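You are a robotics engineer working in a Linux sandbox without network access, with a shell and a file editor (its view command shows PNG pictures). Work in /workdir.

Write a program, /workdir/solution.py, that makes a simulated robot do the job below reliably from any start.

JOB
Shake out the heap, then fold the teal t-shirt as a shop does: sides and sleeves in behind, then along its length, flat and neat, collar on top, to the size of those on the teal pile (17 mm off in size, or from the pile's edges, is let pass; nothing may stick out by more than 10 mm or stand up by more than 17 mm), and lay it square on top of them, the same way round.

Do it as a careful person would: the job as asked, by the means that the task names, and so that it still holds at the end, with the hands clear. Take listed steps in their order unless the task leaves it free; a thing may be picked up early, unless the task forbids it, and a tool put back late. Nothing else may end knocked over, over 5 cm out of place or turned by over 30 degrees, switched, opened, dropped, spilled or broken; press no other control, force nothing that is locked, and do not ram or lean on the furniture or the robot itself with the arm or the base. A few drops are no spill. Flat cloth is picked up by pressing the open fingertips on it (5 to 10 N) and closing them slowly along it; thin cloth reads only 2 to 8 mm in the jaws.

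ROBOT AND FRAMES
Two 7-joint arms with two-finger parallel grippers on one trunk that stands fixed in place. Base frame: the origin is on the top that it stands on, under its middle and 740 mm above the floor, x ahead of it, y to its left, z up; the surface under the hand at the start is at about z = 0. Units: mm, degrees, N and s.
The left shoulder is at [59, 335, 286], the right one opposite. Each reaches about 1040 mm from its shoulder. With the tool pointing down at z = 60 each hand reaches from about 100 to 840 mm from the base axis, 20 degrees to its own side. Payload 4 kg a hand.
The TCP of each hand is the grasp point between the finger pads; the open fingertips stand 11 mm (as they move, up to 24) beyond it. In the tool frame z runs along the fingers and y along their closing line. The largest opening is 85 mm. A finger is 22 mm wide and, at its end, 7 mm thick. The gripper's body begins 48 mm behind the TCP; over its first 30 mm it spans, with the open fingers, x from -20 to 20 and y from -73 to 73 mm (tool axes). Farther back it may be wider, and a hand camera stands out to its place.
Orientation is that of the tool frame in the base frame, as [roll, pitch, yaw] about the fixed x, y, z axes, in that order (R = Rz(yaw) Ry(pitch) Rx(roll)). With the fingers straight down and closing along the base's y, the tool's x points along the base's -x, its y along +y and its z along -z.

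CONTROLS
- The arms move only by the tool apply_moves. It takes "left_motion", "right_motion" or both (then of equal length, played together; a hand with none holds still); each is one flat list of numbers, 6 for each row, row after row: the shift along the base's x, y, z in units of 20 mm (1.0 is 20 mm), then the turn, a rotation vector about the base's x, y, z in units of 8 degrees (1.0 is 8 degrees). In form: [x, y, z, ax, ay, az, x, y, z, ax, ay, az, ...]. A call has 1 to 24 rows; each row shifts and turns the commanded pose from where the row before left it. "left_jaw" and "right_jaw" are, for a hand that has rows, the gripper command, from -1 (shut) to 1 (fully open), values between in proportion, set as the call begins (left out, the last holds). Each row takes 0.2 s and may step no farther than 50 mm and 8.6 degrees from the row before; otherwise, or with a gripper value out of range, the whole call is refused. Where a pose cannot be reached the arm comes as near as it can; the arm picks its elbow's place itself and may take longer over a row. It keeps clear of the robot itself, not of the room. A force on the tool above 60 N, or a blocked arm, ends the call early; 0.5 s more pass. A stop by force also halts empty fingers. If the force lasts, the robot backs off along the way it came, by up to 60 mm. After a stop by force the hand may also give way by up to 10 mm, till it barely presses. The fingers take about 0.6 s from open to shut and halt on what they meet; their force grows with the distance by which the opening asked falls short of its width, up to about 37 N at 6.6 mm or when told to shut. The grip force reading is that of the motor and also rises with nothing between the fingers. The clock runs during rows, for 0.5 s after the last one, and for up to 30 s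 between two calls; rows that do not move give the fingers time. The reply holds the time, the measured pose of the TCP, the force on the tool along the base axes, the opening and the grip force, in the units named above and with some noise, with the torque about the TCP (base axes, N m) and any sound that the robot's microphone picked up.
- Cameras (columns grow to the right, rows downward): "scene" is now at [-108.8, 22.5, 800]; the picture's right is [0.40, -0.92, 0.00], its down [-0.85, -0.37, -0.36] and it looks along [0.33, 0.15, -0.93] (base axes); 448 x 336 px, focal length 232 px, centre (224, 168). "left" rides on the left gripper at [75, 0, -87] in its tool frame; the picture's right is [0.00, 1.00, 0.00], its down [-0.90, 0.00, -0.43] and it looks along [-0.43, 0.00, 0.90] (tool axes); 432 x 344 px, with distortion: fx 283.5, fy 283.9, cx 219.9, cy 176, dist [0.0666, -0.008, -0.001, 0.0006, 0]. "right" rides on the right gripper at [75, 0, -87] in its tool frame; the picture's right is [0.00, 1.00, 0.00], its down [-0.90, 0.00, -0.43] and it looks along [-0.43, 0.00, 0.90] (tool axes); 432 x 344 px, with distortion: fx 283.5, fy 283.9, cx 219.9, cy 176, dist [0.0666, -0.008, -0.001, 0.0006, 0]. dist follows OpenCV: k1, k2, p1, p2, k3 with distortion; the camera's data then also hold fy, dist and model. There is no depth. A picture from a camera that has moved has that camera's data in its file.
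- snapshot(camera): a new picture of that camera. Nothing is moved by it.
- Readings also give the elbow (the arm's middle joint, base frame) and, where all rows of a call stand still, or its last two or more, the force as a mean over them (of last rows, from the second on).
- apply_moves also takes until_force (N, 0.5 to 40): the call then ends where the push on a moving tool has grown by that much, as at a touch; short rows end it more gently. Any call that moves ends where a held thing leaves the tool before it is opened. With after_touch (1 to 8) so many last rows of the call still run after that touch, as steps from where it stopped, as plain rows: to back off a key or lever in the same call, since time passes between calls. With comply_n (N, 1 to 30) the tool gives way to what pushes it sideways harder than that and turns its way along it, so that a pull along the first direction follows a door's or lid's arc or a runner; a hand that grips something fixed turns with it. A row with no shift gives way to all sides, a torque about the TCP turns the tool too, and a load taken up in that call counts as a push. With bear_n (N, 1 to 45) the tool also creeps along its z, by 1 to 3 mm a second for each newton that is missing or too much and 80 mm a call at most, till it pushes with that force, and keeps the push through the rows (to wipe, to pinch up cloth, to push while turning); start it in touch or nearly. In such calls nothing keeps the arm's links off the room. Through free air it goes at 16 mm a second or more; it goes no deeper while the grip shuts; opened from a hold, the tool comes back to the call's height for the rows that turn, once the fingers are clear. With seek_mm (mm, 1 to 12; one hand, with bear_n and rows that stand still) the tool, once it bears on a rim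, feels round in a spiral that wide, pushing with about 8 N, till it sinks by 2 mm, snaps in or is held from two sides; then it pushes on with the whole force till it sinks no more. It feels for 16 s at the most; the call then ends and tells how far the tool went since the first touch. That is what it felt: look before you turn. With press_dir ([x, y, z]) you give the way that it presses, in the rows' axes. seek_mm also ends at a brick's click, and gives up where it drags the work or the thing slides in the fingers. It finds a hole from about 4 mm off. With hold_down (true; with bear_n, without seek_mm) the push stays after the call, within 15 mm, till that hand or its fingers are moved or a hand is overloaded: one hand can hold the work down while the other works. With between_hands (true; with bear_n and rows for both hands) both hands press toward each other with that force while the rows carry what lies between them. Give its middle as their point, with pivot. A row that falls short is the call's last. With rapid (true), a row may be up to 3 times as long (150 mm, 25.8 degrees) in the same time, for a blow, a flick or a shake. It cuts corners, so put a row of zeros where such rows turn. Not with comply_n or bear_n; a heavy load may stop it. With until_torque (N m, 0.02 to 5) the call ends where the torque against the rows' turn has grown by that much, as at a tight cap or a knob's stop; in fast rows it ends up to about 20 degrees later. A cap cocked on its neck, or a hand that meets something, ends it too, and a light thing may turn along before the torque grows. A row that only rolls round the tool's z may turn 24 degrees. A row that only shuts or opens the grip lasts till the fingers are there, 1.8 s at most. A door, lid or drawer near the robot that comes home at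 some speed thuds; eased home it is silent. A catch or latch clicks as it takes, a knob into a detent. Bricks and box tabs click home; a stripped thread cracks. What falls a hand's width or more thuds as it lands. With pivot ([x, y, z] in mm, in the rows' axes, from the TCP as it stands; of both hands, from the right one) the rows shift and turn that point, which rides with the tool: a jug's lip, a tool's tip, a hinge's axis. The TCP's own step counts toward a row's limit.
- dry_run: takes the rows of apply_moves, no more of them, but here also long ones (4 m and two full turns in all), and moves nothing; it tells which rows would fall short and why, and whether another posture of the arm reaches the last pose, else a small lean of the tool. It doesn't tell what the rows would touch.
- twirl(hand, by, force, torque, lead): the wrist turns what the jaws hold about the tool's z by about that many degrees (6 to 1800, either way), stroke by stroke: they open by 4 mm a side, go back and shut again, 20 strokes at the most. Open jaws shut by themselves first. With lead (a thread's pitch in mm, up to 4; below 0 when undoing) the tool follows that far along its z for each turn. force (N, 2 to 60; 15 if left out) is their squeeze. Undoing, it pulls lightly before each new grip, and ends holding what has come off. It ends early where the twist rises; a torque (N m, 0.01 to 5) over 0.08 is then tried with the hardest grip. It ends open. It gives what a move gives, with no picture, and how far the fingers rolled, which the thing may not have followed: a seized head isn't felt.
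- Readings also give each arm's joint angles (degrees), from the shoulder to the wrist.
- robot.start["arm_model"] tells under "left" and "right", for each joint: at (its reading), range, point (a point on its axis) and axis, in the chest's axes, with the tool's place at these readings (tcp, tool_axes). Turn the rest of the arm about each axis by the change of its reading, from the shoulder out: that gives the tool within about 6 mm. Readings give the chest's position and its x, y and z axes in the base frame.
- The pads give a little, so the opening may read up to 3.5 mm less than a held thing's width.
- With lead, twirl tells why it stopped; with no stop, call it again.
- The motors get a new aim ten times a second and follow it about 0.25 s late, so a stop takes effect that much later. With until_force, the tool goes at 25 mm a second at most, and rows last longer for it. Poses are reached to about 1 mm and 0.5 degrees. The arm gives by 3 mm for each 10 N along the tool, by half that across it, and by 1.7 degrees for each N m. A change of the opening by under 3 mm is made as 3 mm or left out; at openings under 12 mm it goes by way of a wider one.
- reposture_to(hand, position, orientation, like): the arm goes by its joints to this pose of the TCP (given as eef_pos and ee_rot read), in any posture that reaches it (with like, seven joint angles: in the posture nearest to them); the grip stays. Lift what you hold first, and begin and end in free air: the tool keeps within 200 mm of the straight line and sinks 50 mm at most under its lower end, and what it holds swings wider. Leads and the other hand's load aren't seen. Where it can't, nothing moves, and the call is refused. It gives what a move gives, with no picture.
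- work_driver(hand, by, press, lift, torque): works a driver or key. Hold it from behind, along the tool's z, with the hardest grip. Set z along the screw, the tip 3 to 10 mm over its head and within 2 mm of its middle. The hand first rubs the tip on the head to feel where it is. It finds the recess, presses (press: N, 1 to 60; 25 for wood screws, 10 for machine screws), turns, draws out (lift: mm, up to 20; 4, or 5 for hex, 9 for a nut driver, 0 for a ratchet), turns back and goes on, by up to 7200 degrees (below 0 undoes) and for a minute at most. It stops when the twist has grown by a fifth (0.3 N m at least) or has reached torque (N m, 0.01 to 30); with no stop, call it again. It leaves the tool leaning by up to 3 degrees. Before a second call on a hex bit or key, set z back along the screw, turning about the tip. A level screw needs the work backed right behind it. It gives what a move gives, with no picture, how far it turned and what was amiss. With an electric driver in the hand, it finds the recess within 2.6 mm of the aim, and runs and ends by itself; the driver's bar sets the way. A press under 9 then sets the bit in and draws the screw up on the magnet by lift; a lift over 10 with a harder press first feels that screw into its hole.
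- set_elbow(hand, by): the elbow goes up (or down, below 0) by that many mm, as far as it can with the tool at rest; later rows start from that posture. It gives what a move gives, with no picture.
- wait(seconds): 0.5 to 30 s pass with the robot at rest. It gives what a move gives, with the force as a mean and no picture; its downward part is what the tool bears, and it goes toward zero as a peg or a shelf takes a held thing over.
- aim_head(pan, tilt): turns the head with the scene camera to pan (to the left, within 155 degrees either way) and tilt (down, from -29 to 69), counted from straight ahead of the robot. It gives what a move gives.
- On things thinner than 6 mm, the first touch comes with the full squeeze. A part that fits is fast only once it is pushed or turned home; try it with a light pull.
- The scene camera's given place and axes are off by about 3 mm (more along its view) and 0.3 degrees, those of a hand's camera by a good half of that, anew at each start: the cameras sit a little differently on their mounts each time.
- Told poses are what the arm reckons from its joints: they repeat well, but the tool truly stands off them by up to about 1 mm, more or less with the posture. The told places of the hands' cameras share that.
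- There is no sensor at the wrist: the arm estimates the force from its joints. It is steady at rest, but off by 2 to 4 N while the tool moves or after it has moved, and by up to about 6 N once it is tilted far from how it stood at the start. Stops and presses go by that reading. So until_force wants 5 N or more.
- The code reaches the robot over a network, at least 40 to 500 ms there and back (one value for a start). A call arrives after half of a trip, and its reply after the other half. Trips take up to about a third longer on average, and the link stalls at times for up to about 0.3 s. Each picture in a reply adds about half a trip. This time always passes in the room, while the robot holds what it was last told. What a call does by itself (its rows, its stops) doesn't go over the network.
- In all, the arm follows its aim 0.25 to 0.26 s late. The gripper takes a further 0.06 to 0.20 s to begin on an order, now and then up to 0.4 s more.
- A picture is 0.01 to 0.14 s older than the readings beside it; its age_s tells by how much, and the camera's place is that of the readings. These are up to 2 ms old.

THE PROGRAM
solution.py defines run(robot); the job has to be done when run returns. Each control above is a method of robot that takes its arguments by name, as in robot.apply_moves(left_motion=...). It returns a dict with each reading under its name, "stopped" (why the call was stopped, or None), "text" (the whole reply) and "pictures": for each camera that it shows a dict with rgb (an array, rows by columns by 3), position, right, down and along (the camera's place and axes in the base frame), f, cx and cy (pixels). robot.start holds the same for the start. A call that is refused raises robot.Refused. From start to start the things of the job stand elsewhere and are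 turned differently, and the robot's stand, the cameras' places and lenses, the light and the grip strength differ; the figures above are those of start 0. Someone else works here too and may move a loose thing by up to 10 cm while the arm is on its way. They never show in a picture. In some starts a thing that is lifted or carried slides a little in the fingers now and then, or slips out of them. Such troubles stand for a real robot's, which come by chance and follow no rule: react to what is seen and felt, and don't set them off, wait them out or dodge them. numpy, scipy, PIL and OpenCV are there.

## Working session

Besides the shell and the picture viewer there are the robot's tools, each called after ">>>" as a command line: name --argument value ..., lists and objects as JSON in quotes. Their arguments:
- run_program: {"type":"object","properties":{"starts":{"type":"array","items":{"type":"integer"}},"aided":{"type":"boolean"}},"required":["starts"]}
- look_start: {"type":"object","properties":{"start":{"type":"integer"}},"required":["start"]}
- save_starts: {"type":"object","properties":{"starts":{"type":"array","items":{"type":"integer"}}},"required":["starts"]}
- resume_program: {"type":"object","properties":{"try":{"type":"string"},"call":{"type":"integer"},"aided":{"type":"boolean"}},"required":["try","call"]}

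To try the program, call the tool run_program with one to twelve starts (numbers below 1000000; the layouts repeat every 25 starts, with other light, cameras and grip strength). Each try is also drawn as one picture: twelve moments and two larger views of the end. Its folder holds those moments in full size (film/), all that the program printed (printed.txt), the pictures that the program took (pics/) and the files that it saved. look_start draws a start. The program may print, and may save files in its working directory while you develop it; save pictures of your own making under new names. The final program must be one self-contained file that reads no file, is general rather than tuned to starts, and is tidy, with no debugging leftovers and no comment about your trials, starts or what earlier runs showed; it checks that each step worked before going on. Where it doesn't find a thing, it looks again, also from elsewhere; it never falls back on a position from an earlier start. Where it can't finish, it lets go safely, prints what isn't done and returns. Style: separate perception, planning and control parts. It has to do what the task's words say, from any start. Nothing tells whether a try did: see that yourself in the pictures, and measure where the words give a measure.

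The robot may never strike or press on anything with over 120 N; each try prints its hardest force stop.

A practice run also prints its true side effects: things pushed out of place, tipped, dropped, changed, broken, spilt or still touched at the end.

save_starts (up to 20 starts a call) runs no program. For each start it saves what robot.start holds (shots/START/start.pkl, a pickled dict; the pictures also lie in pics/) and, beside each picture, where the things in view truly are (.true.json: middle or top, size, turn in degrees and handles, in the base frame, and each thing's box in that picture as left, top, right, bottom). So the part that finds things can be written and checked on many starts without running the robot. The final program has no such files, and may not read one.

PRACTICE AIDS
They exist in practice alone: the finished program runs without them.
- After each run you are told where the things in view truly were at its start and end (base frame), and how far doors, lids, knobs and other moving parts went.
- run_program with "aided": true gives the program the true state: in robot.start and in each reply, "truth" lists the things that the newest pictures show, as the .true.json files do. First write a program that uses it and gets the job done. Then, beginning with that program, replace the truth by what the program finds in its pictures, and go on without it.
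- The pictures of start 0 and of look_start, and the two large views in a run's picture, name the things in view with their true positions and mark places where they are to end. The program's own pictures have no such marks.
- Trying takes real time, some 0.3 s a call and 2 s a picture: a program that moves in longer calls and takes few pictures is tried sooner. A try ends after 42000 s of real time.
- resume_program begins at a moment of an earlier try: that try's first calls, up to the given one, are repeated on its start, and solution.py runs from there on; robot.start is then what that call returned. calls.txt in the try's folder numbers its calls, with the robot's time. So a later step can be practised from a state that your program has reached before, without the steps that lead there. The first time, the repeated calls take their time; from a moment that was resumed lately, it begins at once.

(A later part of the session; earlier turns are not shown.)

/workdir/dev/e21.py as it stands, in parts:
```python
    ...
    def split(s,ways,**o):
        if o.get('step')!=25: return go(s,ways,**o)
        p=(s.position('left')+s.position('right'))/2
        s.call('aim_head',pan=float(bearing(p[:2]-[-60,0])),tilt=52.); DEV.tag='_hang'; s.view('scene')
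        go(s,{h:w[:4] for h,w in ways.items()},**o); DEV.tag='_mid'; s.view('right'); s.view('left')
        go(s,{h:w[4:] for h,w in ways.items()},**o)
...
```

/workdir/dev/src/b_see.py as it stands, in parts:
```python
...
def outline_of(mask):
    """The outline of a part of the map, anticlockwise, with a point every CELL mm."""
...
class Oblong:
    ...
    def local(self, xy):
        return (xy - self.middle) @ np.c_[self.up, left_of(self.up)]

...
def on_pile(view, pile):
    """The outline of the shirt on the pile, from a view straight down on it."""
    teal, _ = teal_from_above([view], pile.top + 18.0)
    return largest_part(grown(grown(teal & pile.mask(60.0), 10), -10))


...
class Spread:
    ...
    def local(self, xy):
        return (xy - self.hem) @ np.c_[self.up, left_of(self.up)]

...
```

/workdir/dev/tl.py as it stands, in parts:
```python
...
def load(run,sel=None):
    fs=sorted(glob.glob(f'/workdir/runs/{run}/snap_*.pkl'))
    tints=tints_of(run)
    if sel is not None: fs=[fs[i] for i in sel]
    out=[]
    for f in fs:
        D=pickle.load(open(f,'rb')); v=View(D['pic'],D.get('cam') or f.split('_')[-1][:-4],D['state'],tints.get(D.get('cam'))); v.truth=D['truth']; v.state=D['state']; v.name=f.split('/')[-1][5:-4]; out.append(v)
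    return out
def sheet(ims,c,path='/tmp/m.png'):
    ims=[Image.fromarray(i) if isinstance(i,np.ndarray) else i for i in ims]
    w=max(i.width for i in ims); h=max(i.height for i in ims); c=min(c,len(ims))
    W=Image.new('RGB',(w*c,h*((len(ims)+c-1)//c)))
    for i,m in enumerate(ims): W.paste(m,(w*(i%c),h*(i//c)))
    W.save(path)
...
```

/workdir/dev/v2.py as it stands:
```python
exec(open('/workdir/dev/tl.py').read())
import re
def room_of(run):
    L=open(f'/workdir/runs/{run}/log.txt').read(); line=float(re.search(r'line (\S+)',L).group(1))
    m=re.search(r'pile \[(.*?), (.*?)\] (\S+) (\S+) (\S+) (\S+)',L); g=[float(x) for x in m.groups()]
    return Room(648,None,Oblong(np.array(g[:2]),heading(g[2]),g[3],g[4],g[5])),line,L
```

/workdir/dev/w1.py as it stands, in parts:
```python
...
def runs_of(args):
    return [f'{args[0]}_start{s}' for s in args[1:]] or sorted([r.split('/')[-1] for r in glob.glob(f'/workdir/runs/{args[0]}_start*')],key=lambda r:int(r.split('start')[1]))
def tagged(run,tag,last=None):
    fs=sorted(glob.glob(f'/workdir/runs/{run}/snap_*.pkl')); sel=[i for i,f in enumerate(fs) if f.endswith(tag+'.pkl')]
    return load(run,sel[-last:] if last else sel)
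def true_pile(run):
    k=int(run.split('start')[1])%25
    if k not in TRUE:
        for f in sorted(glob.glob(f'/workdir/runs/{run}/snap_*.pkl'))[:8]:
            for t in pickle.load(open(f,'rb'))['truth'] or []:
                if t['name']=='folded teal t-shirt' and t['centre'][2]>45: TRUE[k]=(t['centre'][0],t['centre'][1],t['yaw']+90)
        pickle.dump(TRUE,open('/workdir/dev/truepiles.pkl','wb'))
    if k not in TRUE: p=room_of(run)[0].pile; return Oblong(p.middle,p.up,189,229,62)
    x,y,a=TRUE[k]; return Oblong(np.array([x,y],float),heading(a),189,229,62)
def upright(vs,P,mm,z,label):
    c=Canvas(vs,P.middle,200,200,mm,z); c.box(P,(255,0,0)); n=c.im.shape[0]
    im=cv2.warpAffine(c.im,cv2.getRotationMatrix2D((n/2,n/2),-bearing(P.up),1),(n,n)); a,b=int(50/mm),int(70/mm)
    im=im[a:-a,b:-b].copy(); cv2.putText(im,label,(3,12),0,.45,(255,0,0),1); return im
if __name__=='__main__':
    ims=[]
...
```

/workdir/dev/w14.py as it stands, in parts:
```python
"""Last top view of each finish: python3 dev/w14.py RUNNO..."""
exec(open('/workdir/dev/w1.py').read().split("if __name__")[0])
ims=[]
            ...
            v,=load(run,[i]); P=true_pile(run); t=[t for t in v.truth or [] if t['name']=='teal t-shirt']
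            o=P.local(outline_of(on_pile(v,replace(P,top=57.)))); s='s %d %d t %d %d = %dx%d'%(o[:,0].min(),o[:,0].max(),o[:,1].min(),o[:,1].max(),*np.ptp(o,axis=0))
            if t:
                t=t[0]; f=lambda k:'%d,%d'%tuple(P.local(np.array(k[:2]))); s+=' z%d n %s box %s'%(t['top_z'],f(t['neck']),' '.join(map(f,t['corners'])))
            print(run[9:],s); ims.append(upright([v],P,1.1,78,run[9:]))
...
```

```bash
cd /workdir; ls runs/027_start150 | head -80 | tr '\n' ' '; cat > dev/w15.py <<'EOF'
"""Last top view of each finish: python3 dev/w15.py RUNNO..."""
exec(open('/workdir/dev/w1.py').read().split("if __name__")[0])
ims=[]
for no in sys.argv[1:]:
  for run in runs_of([no]):
    fs=sorted(glob.glob(f'/workdir/runs/{run}/snap_*.pkl')); tag=[f[:-4].split('_')[-1] for f in fs]
    for i in range(len(fs)):
        if tag[i]=='end':
            v,=load(run,[i]); P=true_pile(run); t=[t for t in v.truth or [] if t['name']=='teal t-shirt']
            o=P.local(outline_of(on_pile(v,replace(P,top=57.)))); s='s %d %d t %d %d = %dx%d'%(o[:,0].min(),o[:,0].max(),o[:,1].min(),o[:,1].max(),*np.ptp(o,axis=0))
            if t:
                t=t[0]; f=lambda k:'%d,%d'%tuple(P.local(np.array(k[:2]))); s+=' z%d n %s box %s'%(t['top_z'],f(t['neck']),' '.join(map(f,t['corners'])))
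            print(run[9:],s); ims.append(upright([v],P,1.1,78,run[9:]))
sheet(ims,int(os.environ.get('C',6)))
EOF
python3 dev/w15.py 027; cat dev/w1.py | head -60
```

```text
calls.txt film film.png log.txt pics printed.txt snap_000_left.pkl snap_001_right.pkl snap_002_left.pkl snap_003_right.pkl snap_004_left.pkl snap_005_left.pkl snap_006_left_pile.pkl snap_007_right_heap.pkl snap_008_right_heap.pkl snap_009_right_heap.pkl snap_010_right_heap.pkl snap_011_left_hover.pkl snap_012_right_hover.pkl snap_013_left_lay1.pkl snap_014_right_lay1.pkl snap_015_left_hover.pkl snap_016_right_hover.pkl snap_017_left_lay2.pkl snap_018_right_lay2.pkl snap_019_left_hover.pkl snap_020_right_hover.pkl snap_021_left_side1.pkl snap_022_right_side1.pkl snap_023_left_hover.pkl snap_024_right_hover.pkl snap_025_left_side2.pkl snap_026_right_side2.pkl snap_027_left_sidepat.pkl snap_028_right_sidepat.pkl snap_029_left_hover.pkl snap_030_right_hover.pkl snap_031_left_fold.pkl snap_032_right_fold.pkl snap_033_left_pile.pkl snap_034_left_foldpat.pkl snap_035_right_foldpat.pkl snap_036_left_hover.pkl snap_037_right_hover.pkl snap_038_left_pat.pkl snap_039_left_pat.pkl snap_040_left_pat.pkl snap_041_left_pat.pkl snap_042_left_slid.pkl snap_043_left_end.pkl solution.py 150 s -118 117 t -99 98 = 236x197 z92 n 113,-8 box -114,-75 103,-95 104,88 -110,90
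151 s -124 113 t -92 97 = 238x190 z94 n 104,-2 box 122,-54 84,97 -115,80 -116,-87
152 s -120 114 t -91 101 = 234x192 z94 n 117,1 box 107,-88 107,89 -117,86 -105,-84
153 s -115 117 t -88 100 = 233x189 z92 n 115,-3 box -103,-88 112,-79 95,101 -103,84
154 s -112 109 t -89 106 = 222x195 z92 n 105,5 box 102,-80 94,93 -106,91 -104,-79
156 s -118 120 t -87 101 = 239x189 z96 n 110,8 box -110,-89 110,-81 89,105 -115,75
157 s -122 113 t -101 95 = 235x196 z92 n 107,12 box 98,-96 92,95 -114,82 -115,-81
159 s -119 109 t -97 95 = 228x192 z93 n 102,-11 box 99,-91 89,85 -112,82 -110,-89
160 s -115 109 t -95 90 = 225x185 z93 n 105,8 box 90,-95 98,85 -101,83 -111,-85
161 s -119 111 t -95 102 = 230x197 z92 n 110,1 box 98,-97 89,97 -110,77 -104,-85
163 s -119 110 t -89 98 = 229x188 z92 n 96,7 box -112,-86 102,-72 77,104 -119,73
164 s -115 111 t -97 103 = 226x200 z93 n 101,6 box -112,-86 92,-82 76,101 -114,94
"""End views against the true pile: python3 dev/w1.py RUNNO [starts]"""
exec(open('/workdir/dev/v2.py').read())
import os
TRUE=pickle.load(open('/workdir/dev/truepiles.pkl','rb')) if os.path.exists('/workdir/dev/truepiles.pkl') else {}
def runs_of(args):
    return [f'{args[0]}_start{s}' for s in args[1:]] or sorted([r.split('/')[-1] for r in glob.glob(f'/workdir/runs/{args[0]}_start*')],key=lambda r:int(r.split('start')[1]))
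def tagged(run,tag,last=None):
    fs=sorted(glob.glob(f'/workdir/runs/{run}/snap_*.pkl')); sel=[i for i,f in enumerate(fs) if f.endswith(tag+'.pkl')]
    return load(run,sel[-last:] if last else sel)
def true_pile(run):
    k=int(run.split('start')[1])%25
    if k not in TRUE:
        for f in sorted(glob.glob(f'/workdir/runs/{run}/snap_*.pkl'))[:8]:
            for t in pickle.load(open(f,'rb'))['truth'] or []:
                if t['name']=='folded teal t-shirt' and t['centre'][2]>45: TRUE[k]=(t['centre'][0],t['centre'][1],t['yaw']+90)
        pickle.dump(TRUE,open('/workdir/dev/truepiles.pkl','wb'))
    if k not in TRUE: p=room_of(run)[0].pile; return Oblong(p.middle,p.up,189,229,62)
    x,y,a=TRUE[k]; return Oblong(np.array([x,y],float),heading(a),189,229,62)
def upright(vs,P,mm,z,label):
    c=Canvas(vs,P.middle,200,200,mm,z); c.box(P,(255,0,0)); n=c.im.shape[0]
    im=cv2.warpAffine(c.im,cv2.getRotationMatrix2D((n/2,n/2),-bearing(P.up),1),(n,n)); a,b=int(50/mm),int(70/mm)
    im=im[a:-a,b:-b].copy(); cv2.putText(im,label,(3,12),0,.45,(255,0,0),1); return im
if __name__=='__main__':
    ims=[]
    for run in runs_of(sys.argv[1:]):
        vs=tagged(run,'_pat',4)
        if not vs: print(run,'no end'); continue
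        P=true_pile(run); L=open(f'/workdir/runs/{run}/log.txt').read()
        t=[t for t in vs[0].truth or [] if t['name']=='teal t-shirt']; s=''
        if t:
            t=t[0]; f=lambda k:'%d,%d'%tuple(P.local(np.array(k[:2]))); s='z%d c %s n %s box %s hem %s'%(t['top_z'],f(t['centre']),f(t['neck']),' '.join(map(f,t['corners'])),' '.join(map(f,t['own_corners'][:2])))
        g=lambda p:(re.findall(p,L) or ['-'])[-1]
        print(run[9:],s,'| fold',g(r'folded \[.*?\] \S+ (\S+ \S+)'),'w',g(r'pinched .* (\[[\d.]+, [\d.]+\])\n'),'felt',g(r'felt (\S+)'),'over',g(r'hangs over (\S+)\n'))
        ims.append(upright((tagged(run,'_slid',1) or vs[-1:]) if int(run[:3])>21 else vs[:1],P,1.2,80,run[9:]))
    sheet(ims,6)
```

View /tmp/m.png

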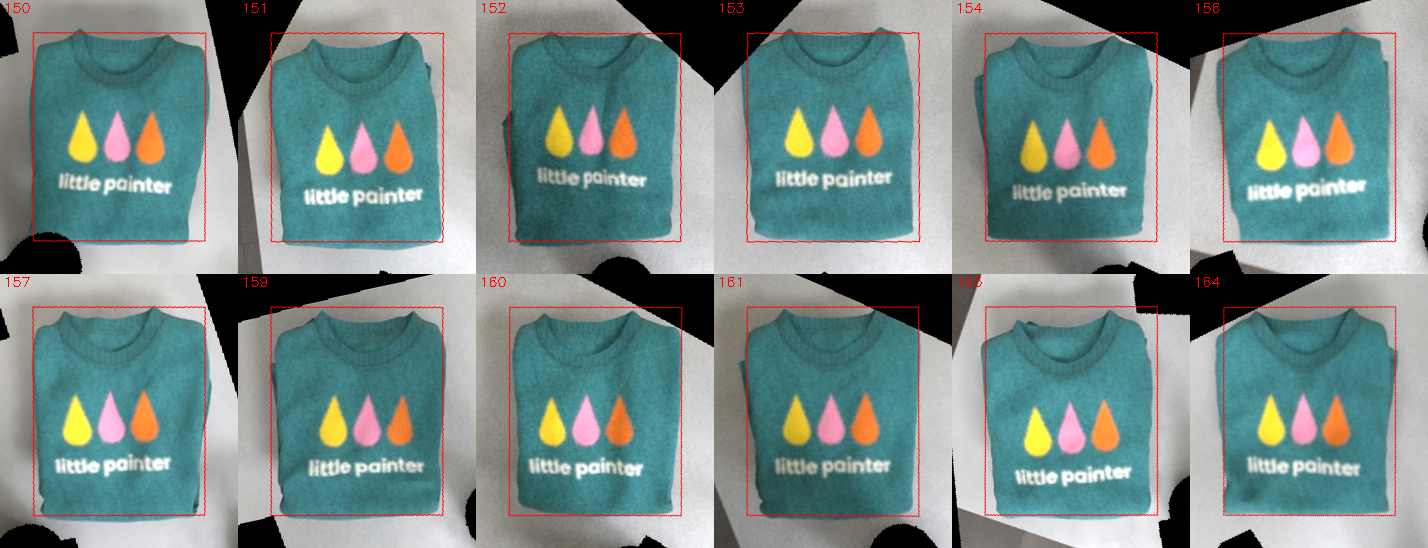

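```bash
cd /workdir; cat dev/src/a_head.py; sed -n 1,300p dev/src/b_see.py
```

```text
"""Shake out a heaped t-shirt, fold it as a shop does and lay it on the pile.

Lengths are in mm and angles in degrees, in the robot's base frame.
"""
import itertools
from contextlib import suppress
from dataclasses import dataclass, replace

import cv2
import numpy as np
from scipy import ndimage
from scipy.spatial.transform import Rotation

HANDS = ("left", "right")
SIDE = {"left": 1, "right": -1}
OTHER = {"left": "right", "right": "left"}
SHOULDER = {"left": np.array([60.0, 330.0, 286.0]), "right": np.array([60.0, -330.0, 286.0])}
WRIST_TO_TCP = 310.0
CAMERA_ON_TOOL = np.array([75.0, 0.0, -87.0])
CAMERA_TILT = 25.5
CLEAR_VIEW = 9.5
WIDE_OPEN = 85.0
HEAP_OPENING = 46.0


class Setback(Exception):
    """A step did not give what it should."""


class Missed(Setback):
    """A pinch did not take. Nothing was lifted, so the step can be begun again."""


def unit(v):
    v = np.asarray(v, float)
    return v / max(np.linalg.norm(v), 1e-9)


def heading(angle):
    return np.array([np.cos(np.radians(angle)), np.sin(np.radians(angle))])


def bearing(v):
    return float(np.degrees(np.arctan2(v[1], v[0])))


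def left_of(v):
    return np.array([-v[1], v[0]])


def wrap(angle):
    return (angle + 180.0) % 360.0 - 180.0


def distance(a, b):
    return float(np.linalg.norm(np.asarray(a, float) - b))


# A pose is [x, y, z, yaw, lean_x, lean_y]. The yaw is counted on through full
# turns, and the lean is the way in which the fingers point off the vertical.
FINGERS_DOWN = Rotation.from_euler("xyz", [180, 0, 180], degrees=True)


def pose(xy, z, yaw, lean=(0.0, 0.0)):
    return np.array([xy[0], xy[1], z, yaw, lean[0], lean[1]], float)


def leaning(lean):
    lean = np.asarray(lean, float)
    return Rotation.from_rotvec(np.stack([lean[..., 1], -lean[..., 0], 0 * lean[..., 0]], axis=-1), degrees=True)


def rotation_of(p):
    return leaning(p[..., 4:]) * Rotation.from_rotvec(p[..., 3:4] * [0.0, 0.0, 1.0], degrees=True) * FINGERS_DOWN


def shifted(p, xy=(0.0, 0.0), z=0.0):
    return p + np.array([xy[0], xy[1], z, 0.0, 0.0, 0.0])


def along_fingers(p, by):
    return p[..., :3] + by * leaning(p[..., 4:]).apply([0.0, 0.0, -1.0])


def wrist_of(p):
    return along_fingers(p, -WRIST_TO_TCP)


def side_of(hand, up):
    """1 if this hand is to the left of a shirt whose collar points `up`, else -1."""
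    return SIDE[hand] * int(np.sign(up[0]))


# --------------------------------------------------------------------------
# Perception
# --------------------------------------------------------------------------

CELL = 2.0
MAP_ORIGIN = np.array([-60.0, -720.0])
MAP_SHAPE = (390, 770)
MAP_XY = MAP_ORIGIN + CELL * np.stack(np.indices(MAP_SHAPE), axis=-1)
TEAL_ON_TABLE = 0.22
TEAL_ON_GREEN = 0.34


def disc(radius):
    size = 2 * int(round(radius / CELL)) + 1
    return cv2.getStructuringElement(cv2.MORPH_ELLIPSE, (size, size))


def grown(mask, by):
    operation = cv2.dilate if by > 0 else cv2.erode
    return operation(mask.astype(np.uint8), disc(abs(by))) > 0


def cells(xy):
    index = np.round((np.asarray(xy) - MAP_ORIGIN) / CELL).astype(int)
    return tuple(np.clip(index[..., k], 0, MAP_SHAPE[k] - 1) for k in (0, 1))


def area_of(mask):
    return float(mask.sum()) * CELL ** 2


def polygon_mask(corners):
    mask = np.zeros(MAP_SHAPE, np.uint8)
    cv2.fillPoly(mask, [np.round((np.asarray(corners) - MAP_ORIGIN) / CELL).astype(np.int32)[:, ::-1]], 1)
    return mask > 0


def mirrored(mask, through, across):
    return mask[cells(MAP_XY - 2 * ((MAP_XY - through) @ across)[..., None] * across)]


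def largest_part(mask):
    labels, count = ndimage.label(mask)
    if count == 0:
        return mask
    return labels == 1 + np.argmax(np.bincount(labels.ravel())[1:])


def tip_length(opening):
    """How far the fingertips stand beyond the TCP."""
    link = 57.0
    return 24.0 - 0.93 * (link - np.sqrt(link ** 2 - (opening / 2.0 - 5.0) ** 2))


def table_tint(pixels):
    """The colour in which a camera shows the table, which has the most blue of all large things."""
    low, high = np.percentile(pixels[:, 2], (72, 92))
    table = pixels[(pixels[:, 2] >= low) & (pixels[:, 2] <= high)]
    return np.median(table / table[:, 1:2], axis=0)


def table_white(pixels, tint):
    """The table's colour and brightness in one picture."""
    table = pixels[(abs(pixels / pixels[:, 1:2] - tint).max(axis=1) < 0.08) & (pixels[:, 1] > 60)]
    if len(table) < 200:
        return tint * 1.5 * np.median(pixels[:, 1])
    blue = table[:, 2] / table[:, 1]
    table = table[blue > np.percentile(blue, 75) - 0.05]
    return np.median(table[table[:, 1] >= np.median(table[:, 1])], axis=0)


class View:
    """One picture, white-balanced on the table, with the robot masked out. Without a tint it has to show much table."""

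    def __init__(self, picture, camera, state, tint=None):
        self.place = np.array(picture["position"], float)
        self.axes = np.array([picture["right"], picture["down"], picture["along"]], float)
        self.lens = np.array([[picture["f"], 0, picture["cx"] - 0.5],
                              [0, picture.get("fy", picture["f"]), picture["cy"] - 0.5], [0, 0, 1]])
        self.distortion = np.array(picture.get("dist", np.zeros(5)), float)
        self.camera = camera
        raw = np.asarray(picture["rgb"], np.float32)
        self.hidden = self.robot_mask(raw.shape[:2], state)
        pixels = cv2.blur(raw, (5, 5))[~self.hidden][::5] + 1.0
        self.tint = table_tint(pixels) if tint is None else tint
        self.rgb = raw / table_white(pixels, self.tint)
        red, green, blue = np.moveaxis(cv2.GaussianBlur(self.rgb, (0, 0), 0.7), -1, 0)
        green = green + 0.02
        self.teal = (blue - red) / green
        self.red, self.blue, self.bright = red / green, blue / green, green
        self.cloth = self.with_print(self.teal_pixels())

    def teal_pixels(self):
        """Next to the green mat the colour has to be clearer than next to the grey table."""
        smooth = cv2.blur(self.teal, (5, 5))
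        green = (smooth > 0.08) & (smooth < 0.27) & (cv2.blur(self.blue, (5, 5)) < 0.935) & (self.bright > 0.2)
        green = ndimage.binary_dilation(ndimage.binary_opening(green, np.ones((7, 7))), iterations=6)
        teal = (self.teal > np.where(green, TEAL_ON_GREEN, TEAL_ON_TABLE)) & ~self.hidden
        return teal & ndimage.binary_dilation(ndimage.binary_opening(smooth > TEAL_ON_GREEN), iterations=4)

    def with_print(self, teal):
        """Adds to the teal the patches of print that lie in it or on its edge."""
        printed = (self.bright > 0.2) & ((self.red > 1.3) | (self.blue < 0.6) | (self.red > 1.15) & (self.blue > 0.95))
        patches, count = ndimage.label(ndimage.binary_dilation(printed & ~self.hidden, iterations=3))
        cloth = teal.copy()
        for label, box in enumerate(ndimage.find_objects(patches), 1):
            box = tuple(slice(max(side.start - 3, 0), side.stop + 3) for side in box)
            patch = patches[box] == label
            rim = ndimage.binary_dilation(patch, iterations=2) & ~patch & ~self.hidden[box]
            if rim.any() and teal[box][rim].mean() > 0.45:
                cloth[box] |= ndimage.binary_erosion(patch, iterations=2)
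        cloth = cv2.morphologyEx(cloth.astype(np.uint8), cv2.MORPH_CLOSE, np.ones((3, 3), np.uint8))
        return ndimage.binary_fill_holes(cloth)

    def project(self, points):
        x, y, depth = np.moveaxis((np.asarray(points, float) - self.place) @ self.axes.T, -1, 0)
        ahead = depth > 5.0
        x, y = x / np.maximum(depth, 5.0), y / np.maximum(depth, 5.0)
        k1, k2, p1, p2, k3 = self.distortion
        r2 = np.minimum(x * x + y * y, 3.0)
        scale = 1 + r2 * (k1 + r2 * (k2 + r2 * k3))
        u = x * scale + 2 * p1 * x * y + p2 * (r2 + 2 * x * x)
        v = y * scale + 2 * p2 * x * y + p1 * (r2 + 2 * y * y)
        pixels = np.stack([u, v], axis=-1) * self.lens.diagonal()[:2] + self.lens[:2, 2]
        return np.where(ahead[..., None], np.clip(pixels, -3000, 3000), -3000.0)

    def rays(self, pixels):
        flat = cv2.undistortPoints(np.array(pixels, float).reshape(-1, 1, 2), self.lens, self.distortion)[:, 0]
        return np.c_[flat, np.ones(len(flat))] @ self.axes

    def at_height(self, pixels, z):
        rays = self.rays(pixels)
        return self.place[:2] + rays[:, :2] * (z - self.place[2]) / rays[:, 2:]

    def robot_mask(self, shape, state):
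        mask = np.zeros(shape, np.uint8)
        links = [([0, 0, 0], [0, 0, 10], 52), ([0, 0, 0], [-10, 0, 330], 46), ([-10, 0, 330], [-100, 0, 650], 28)]
        for hand in HANDS:
            tcp = np.array(state[hand + "_eef_pos"], float)
            turn = Rotation.from_euler("xyz", state[hand + "_ee_rot"], degrees=True)
            wrist, elbow = tcp + turn.apply([0, 0, -WRIST_TO_TCP]), state[hand + "_elbow"]
            links += [(SHOULDER[hand] * [1, 1, 0], SHOULDER[hand], 50), (SHOULDER[hand], elbow, 62)]
            if hand != self.camera:
                links += [(elbow, wrist, 58), (wrist, tcp + turn.apply([0, 0, -50]), 90)]
                continue
            opening = state[hand + "_grip_width"]
            inner, tip = opening / 2.0 - 2.0, tip_length(opening) + 2.0
            outline = [(13, inner, tip), (13, inner + 12, tip), (20, inner + 26, tip - 38),
                       (13, inner, tip - 42), (21, inner + 36, -48), (21, inner - 8, -48)]
            for side in (-1, 1):
                corners = [(sign * x, side * y, z) for x, y, z in outline for sign in (-1, 1)]
                pixels = self.project(tcp + turn.apply(corners)).astype(np.int32)
                cv2.fillConvexPoly(mask, cv2.convexHull(pixels), 1)
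        for start, end, radius in links:
            balls = np.linspace(start, end, 16)
            depths = (balls - self.place) @ self.axes[2]
            for pixel, depth in zip(self.project(balls), depths):
                if depth > radius:
                    cv2.circle(mask, (int(pixel[0]), int(pixel[1])), int(self.lens[0, 0] * radius / depth), 1, -1)
        return mask > 0

    def on_plane(self, z, *layers):
        """Maps layers of the picture onto a level plane; the first result tells what is seen."""
        pixels = self.project(np.dstack([MAP_XY, np.full(MAP_SHAPE, z)])).astype(np.float32)
        maps = [cv2.remap(layer.astype(np.float32), pixels, None, cv2.INTER_LINEAR)
                for layer in (~self.hidden,) + layers]
        return [maps[0] > 0.99] + maps[1:]

    def print_drops(self):
        """The middles of the print's yellow, pink and orange drops: one triple for each print."""
        on_cloth = self.cloth & (self.bright > 0.3)
        colours = [(self.red > 0.95) & (self.red < 1.35) & (self.blue < 0.55),
                   (self.red > 1.15) & (self.blue > 0.95), (self.red > 1.45) & (self.blue < 0.8)]
        cut_off = ndimage.binary_dilation(self.hidden, iterations=3, border_value=1)
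        found = []
        for colour in colours:
            count, labels, stats, middles = cv2.connectedComponentsWithStats((colour & on_cloth).astype(np.uint8))
            found.append([middles[i] for i in range(1, count)
                          if stats[i, cv2.CC_STAT_AREA] >= 25 and not cut_off[labels == i].any()])
        return [np.array(three) for three in itertools.product(*found)
                if distance((three[0] + three[2]) / 2, three[1]) < 0.15 * distance(three[0], three[2]) < 20]


def teal_footprint(views, z=2.0):
    """What is teal on the table in every view that sees it, and what is seen at all."""
    seen_any, teal_all = np.zeros(MAP_SHAPE, bool), np.ones(MAP_SHAPE, bool)
    for view in views:
        seen, teal = view.on_plane(z, view.cloth)
        seen_any |= seen
        teal_all &= (teal > 0.45) | ~seen
    return seen_any & teal_all, seen_any


def teal_from_above(views, z):
    """What is teal at this height, each place taken from the view that is most nearly over it."""
    best, teal = np.full(MAP_SHAPE, np.inf), np.zeros(MAP_SHAPE, bool)
    for view in views:
        seen, level = view.on_plane(z, view.cloth)
        off = np.linalg.norm(MAP_XY - view.place[:2], axis=-1) / (view.place[2] - z)
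        better = seen & (off < best)
        best[better], teal[better] = off[better], level[better] > 0.45
    return teal, np.isfinite(best)


def clutter(views):
    """Where things of a warm colour lie, which the table, the mat and the shirts have not."""
    votes, looks = np.zeros(MAP_SHAPE), np.zeros(MAP_SHAPE)
    for view in views:
        warm = (view.blue < 0.62) & (view.red > 0.95) & ~view.cloth
        seen, share = view.on_plane(15.0, warm)
        votes += seen * share
        looks += seen
    return grown(grown((votes > 0.5 * looks) & (looks > 0), -6), 6)


def wall_distance(views):
    """Where the table ends ahead of the robot."""
    found = []
    for view in views:
        seen, blue = view.on_plane(0.0, view.blue)
        wall = seen & (blue < 0.88) & (blue > 0.62) & (abs(MAP_XY[..., 1]) < 400)
        step = ndimage.correlate1d(np.where(wall, 1.0, -1.0 * (seen & (blue > 0.88))), [-1] * 12 + [1] * 12, axis=0)
        step[MAP_XY[..., 0] < 520] = 0
        found += list(MAP_XY[step.argmax(axis=0), 0, 0][step.max(axis=0) >= 20])
    return float(np.median(found)) if len(found) > 30 else None


def outline_of(mask):
    """The outline of a part of the map, anticlockwise, with a point every CELL mm."""
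    smooth = cv2.GaussianBlur(mask.astype(np.float32), (0, 0), 0.8) > 0.5
    contours, _ = cv2.findContours(smooth.astype(np.uint8), cv2.RETR_EXTERNAL, cv2.CHAIN_APPROX_NONE)
    if not contours or max(map(len, contours)) < 20:
        raise Setback("the shirt is not to be seen")
    points = MAP_ORIGIN + CELL * max(contours, key=len)[:, 0, ::-1]
    if cv2.contourArea(points.astype(np.float32), True) < 0:
        points = points[::-1]
    points = ndimage.gaussian_filter1d(points, 1.0, axis=0, mode="wrap")
    closed = np.vstack([points, points[:1]])
    along = np.r_[0, np.cumsum(np.linalg.norm(np.diff(closed, axis=0), axis=1))]
    even = np.arange(0, along[-1], CELL)
    return np.c_[np.interp(even, along, closed[:, 0]), np.interp(even, along, closed[:, 1])]


@dataclass
class Oblong:
    """A folded shirt: `up` points to its collar."""
    middle: np.ndarray
    up: np.ndarray
    width: float
    length: float
    top: float

    def point(self, along, across):
        return self.middle + along * self.up + across * left_of(self.up)

    def local(self, xy):
        return (xy - self.middle) @ np.c_[self.up, left_of(self.up)]

    def mask(self, margin=0.0):
        a, b = self.length / 2 + margin, self.width / 2 + margin
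        return polygon_mask([self.point(a, b), self.point(-a, b), self.point(-a, -b), self.point(a, -b)])


def crossing(views, pixels):
    """The point nearest to the rays through these pixels."""
    matrix, vector = np.zeros((3, 3)), np.zeros(3)
    for view, pixel in zip(views, pixels):
        ray = unit(view.rays([pixel])[0])
        across = np.eye(3) - np.outer(ray, ray)
        matrix += across
        vector += across @ view.place
    return np.linalg.solve(matrix, vector)


def raised_print(views):
    """The drops of the print that lies highest, from all views of it; None if there are too few."""
    sights = [(view, drops) for view in views for drops in view.print_drops()]

    def meeting(some):
        return np.array([crossing([view for view, _ in some], [drops[k] for _, drops in some]) for k in range(3)])

    def agreeing(points, some):
        return [(view, drops) for view, drops in some if abs(view.project(points) - drops).max() < 5]

    pairs = [pair for pair in itertools.combinations(sights, 2)
             if distance(pair[0][0].place[:2], pair[1][0].place[:2]) > 80 and len(agreeing(meeting(pair), pair)) == 2]
    if not pairs:
        return None
    return meeting(agreeing(max(map(meeting, pairs), key=lambda points: points[:, 2].mean()), sights))


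def print_near(view, xy, z):
    """The drops of the print nearest to this place, if it lies at this height; None if none is near."""
    found = [np.c_[view.at_height(drops, z), np.full(3, z)] for drops in view.print_drops()]
    found = [drops for drops in found if distance(drops[1, :2], xy) < 150]
    return min(found, key=lambda drops: distance(drops[1, :2], xy), default=None)
```

```bash
cd /workdir; sed -n 300,560p dev/src/b_see.py
```

```text
def collar_way(drops):
    return -left_of(unit(drops[0, :2] - drops[2, :2]))


def reach_in(mask, start, direction):
    """How far the mask goes on from the start in this direction."""
    steps = np.arange(0.0, 520.0)
    return steps[np.argmin(np.r_[mask[cells(start + steps[:-1, None] * direction)], False])]


def fit_oblong(mask, inside, up, top):
    """Fits the oblong with straight sides and a straight foot that holds the point `inside`."""
    for _ in range(3):
        left = left_of(up)
        foot = np.median([reach_in(mask, inside + s * left, -up) for s in np.arange(-60.0, 61.0, 6.0)])
        head = np.percentile([reach_in(mask, inside + s * left, up) for s in np.arange(-70.0, 71.0, 4.0)], 90)
        stations = np.arange(20.0 - foot, max(head - 40.0, 100.0 - foot), 5.0)
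        sides = [np.array([reach_in(mask, inside + s * up, sign * left) for s in stations]) for sign in (1, -1)]
        slopes = [sign * np.median((side[12:] - side[:-12]) / 60.0) for sign, side in zip((1, -1), sides)]
        on_left, on_right = np.median(sides[0]), np.median(sides[1])
        inside = inside + up * (head - foot) / 2 + left * (on_left - on_right) / 2
        up = unit(up + np.mean(slopes) * left)
    return Oblong(inside, up, on_left + on_right, head + foot, top)


def folded_in(shirt, up):
    return fit_oblong(shirt, outline_of(shirt).mean(axis=0), up, 20.0)


def pile_in(view, drops):
    """The top shirt of the pile, from a view straight down on it and its print's drops.

    The print lies on the shirt's middle line, so teal that has no mirror image
    across that line belongs to something else.
    """
    top, middle, up = float(drops[:, 2].mean()), drops[1, :2], collar_way(drops)
    mask, _ = teal_from_above([view], top - 6.0)
    return fit_oblong(mask & grown(mirrored(mask, middle, left_of(up)), 8), middle, up, top)


def sticking_out(mask, shape):
    """How far the mask reaches beyond the oblong."""
    beyond = abs(shape.local(outline_of(mask))) - [shape.length / 2, shape.width / 2]
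    return float(beyond.max())


def on_pile(view, pile):
    """The outline of the shirt on the pile, from a view straight down on it."""
    teal, _ = teal_from_above([view], pile.top + 18.0)
    return largest_part(grown(grown(teal & pile.mask(60.0), 10), -10))


def side_on_pile(view, pile, side):
    """How far the top layer reaches to one side at the shoulders, and how much shows beyond it.

    Where a lower layer shows, the top layer's edge draws a dark line on it.
    """
    s, t = np.meshgrid(np.arange(44.0, 73.0, 2.0), np.arange(58.0, 135.0), indexing="ij")
    spots = np.dstack([pile.point(s[..., None], side * t[..., None]), np.full(s.shape, pile.top + 20.0)])
    pixels = view.project(spots).astype(np.float32)
    bright, cloth = [cv2.remap(layer.astype(np.float32), pixels, None, cv2.INTER_LINEAR) for layer in (view.bright, view.cloth)]
    bright = ndimage.gaussian_filter(np.log(bright + 0.01), (1.5, 0.5))
    outer = np.argmax(np.c_[cloth < 0.5, np.ones(len(s))], axis=1)
    falls = np.argmax(np.c_[bright[:, :-5] - bright[:, 5:] > 0.12, np.ones(len(s))], axis=1) + 8
    edge = np.minimum(outer, falls)
    return float(t[0, 0] + np.median(edge)), float(np.median(outer - edge))


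def misfit(view, pile):
    """How far the top layer's shoulders are too far to the left, and the most that shows beside them."""
    (left, beyond_left), (right, beyond_right) = [side_on_pile(view, pile, side) for side in (1, -1)]
    return (left - right) / 2 + (beyond_right - beyond_left) / 3, max(beyond_left, beyond_right)


def has_moved(shirt, views):
    """Whether much of what was teal is now seen to be bare."""
    teal, seen = teal_footprint(views)
    bare = grown(shirt, -10) & seen & ~teal
    return area_of(grown(bare, -4)) > 1200.0


@dataclass
class Room:
    wall: float
    clutter: np.ndarray
    pile: Oblong


def loose_teal(teal, room):
    """The shirt: the largest teal part that is not the pile."""
    return largest_part(grown(grown(teal & ~room.pile.mask(20.0), -5), 5) & teal)


def beside_pile(view, pile):
    """Takes the pile, with all that it hides, out of what the view sees."""
    box = [np.r_[pile.point(a * (pile.length / 2 + 12), b * (pile.width / 2 + 14)), z]
           for a in (-1, 1) for b in (-1, 1) for z in (0.0, pile.top)]
    covered = np.zeros(view.hidden.shape, np.uint8)
    cv2.fillConvexPoly(covered, cv2.convexHull(view.project(box).astype(np.int32)), 1)
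    view.hidden = view.hidden | (covered > 0)
    return view


@dataclass
class Spread:
    """A shirt that lies flat: s counts from the hem to the collar, t to the left of its middle line."""
    hem: np.ndarray
    up: np.ndarray
    length: float
    half: float
    outline: np.ndarray

    def point(self, s, t):
        return self.hem + s * self.up + t * left_of(self.up)

    def local(self, xy):
        return (xy - self.hem) @ np.c_[self.up, left_of(self.up)]

    def edge(self, side, first, last):
        """The points (s, t) of the outline's left (1) or right (-1) side, every 5 mm."""
        points = self.local(self.outline)
        stations = np.arange(first, last, 5.0)
        near = abs(points[:, 0] - stations[:, None]) < 2.5
        if not near.any(axis=1).all() or len(stations) < 2:
            raise Setback("the shirt does not lie spread")
        return np.c_[stations, side * np.where(near, side * points[:, 1], -np.inf).max(axis=1)]

    def edge_line(self, side, first, last):
        """That side's distance from the middle line, as a straight line in s."""
        s, t = self.edge(side, first, last).T
        return np.poly1d(np.polyfit(s, side * t, 1))

    def chest(self):
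        """How far the left and the right side are to the left of the middle line, along the chest."""
        return [self.edge(side, self.length - 160.0, self.length - 55.0)[:, 1] for side in (1, -1)]

    def followed(self, shirt, side):
        """The same shirt as it lies now, going by a side that was left alone."""
        now = replace(self, outline=outline_of(shirt))
        moved = side * (now.edge_line(side, 60, 220) - self.edge_line(side, 60, 220))
        return replace(now, hem=now.point(0, moved[0]), up=unit(now.up + moved[1] * left_of(now.up)))


def spread_in(shirt, up):
    """Fits the middle line to the straight sides next to the hem; `up` is the rough way to the collar."""
    outline = outline_of(shirt)
    flat = Spread(outline.mean(axis=0), np.asarray(up, float), 0.0, 0.0, outline)
    for _ in range(3):
        s, t = flat.local(outline).T
        on_hem = (abs(t) < 60) & (s < s.min() + 60)
        if not on_hem.any():
            raise Setback("the shirt does not lie spread")
        hem = np.median(s[on_hem])
        left, right = flat.edge(1, hem + 40, hem + 220), flat.edge(-1, hem + 40, hem + 220)
        middle = (left[:, 1] + right[:, 1]) / 2
        slope = np.median(middle[18:] - middle[:-18]) / 90.0
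        origin = flat.point(hem, np.median(middle - slope * (left[:, 0] - hem)))
        flat = Spread(origin, unit(flat.up + slope * left_of(flat.up)), s.max() - hem,
                      float(np.median(left[:, 1] - right[:, 1])) / 2, outline)
    return flat


def flat_in(shirt):
    """The shirt if it lies flat with its hem to the wall: even, whole and of a shirt's build. Else None."""
    try:
        flat = spread_in(shirt, (-1.0, 0.0))
    except Setback:
        return None
    even = area_of(shirt & mirrored(shirt, flat.hem, left_of(flat.up))) > 0.935 * area_of(shirt)
    whole = 0.96 < area_of(shirt) / (2 * flat.half * flat.length) < 1.1
    build = 1.23 < flat.length / (2 * flat.half) < 1.45
    return flat if even and whole and build and abs(wrap(bearing(flat.up) - 180.0)) < 15.0 else None


def roughness_in(views, flat):
    """How strongly wrinkles shade the flat shirt; each view tells for the half that it is over."""
    s, t = np.meshgrid(np.arange(20.0, flat.length - 90.0, CELL), np.arange(0.0, 120.0, CELL), indexing="ij")
    shading = []
    for view in views:
        side = np.sign(flat.local(view.place[:2])[1])
        _, bright = view.on_plane(4.0, np.log(view.bright))
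        fine = ndimage.gaussian_filter(bright, 1.5) - ndimage.gaussian_filter(bright, 6.0)
        shading.append(abs(fine[cells(flat.point(s[..., None], side * t[..., None]))]))
    return float(np.percentile(shading, 90))


@dataclass
class Hem:
    """A straight edge between two corners, left and right as seen from inside the shirt."""
    left: np.ndarray
    right: np.ndarray
    front_up: bool = False

    @property
    def out(self):
        return -left_of(unit(self.left - self.right))


def prints_in(views):
    """The drops of each print that is seen on the table."""
    return [view.at_height(drops, 8.0) for view in views for drops in view.print_drops()]


def is_bunched(shirt, pile):
    return area_of(shirt) < 1.5 * pile.width * pile.length


def hem_in(shirt, prints, pile, way, within):
    """The edge that faces about this way and is most like a hem, or None.

    A hem is straight, square at its ends, long enough and far from the print.
    """
    if is_bunched(shirt, pile):
        return None
    outline = outline_of(shirt)
    best, least = None, 40.0
    for angle in bearing(way) + np.arange(-within, within + 1.0, 4.0):
        first, last = [np.argmax(outline @ heading(angle + aside)) for aside in (-31.0, 31.0)]
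        hem = Hem(outline[last], outline[first])
        length = distance(hem.left, hem.right)
        if not 1.33 < length / pile.width < 1.8 or any((hem.left - drops[1]) @ hem.out < 150.0 for drops in prints):
            continue
        edge = np.roll(outline, -first, axis=0)[:(last - first) % len(outline)]
        sides = [reach_in(shirt, (hem.left + hem.right) / 2 - back * hem.out, side * left_of(hem.out)) - length / 2
                 for back in (50.0, 90.0) for side in (-1, 1)]
        fault = abs((edge - hem.right) @ hem.out).max() + 0.5 * np.abs(sides).max() + 0.5 * abs(wrap(angle - bearing(hem.out)))
        fault += 0.1 * min(abs(wrap(bearing(hem.out) - bearing(way))), 40.0)
        if fault < least:
            best, least = replace(hem, front_up=any(collar_way(drops) @ hem.out < -0.7 for drops in prints)), fault
    return best


@dataclass
class Lay:
    """What is known of the shirt from how it was last laid down: `lowest` is the way to the part that hung lowest."""
    lowest: np.ndarray
    hands: int = 0
    times_by_hem: int = 0
    front_up: bool = False

    def hem(self, shirt, prints, pile):
        """The hem is expected where it was put down; else it can be anywhere but where the hands were."""
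        if not self.times_by_hem:
            return hem_in(shirt, prints, pile, self.lowest, 128.0)
        hem = hem_in(shirt, prints, pile, -self.lowest, 180.0)
        return replace(hem, front_up=True) if hem and self.front_up and hem.out @ self.lowest < -0.8 else hem
```

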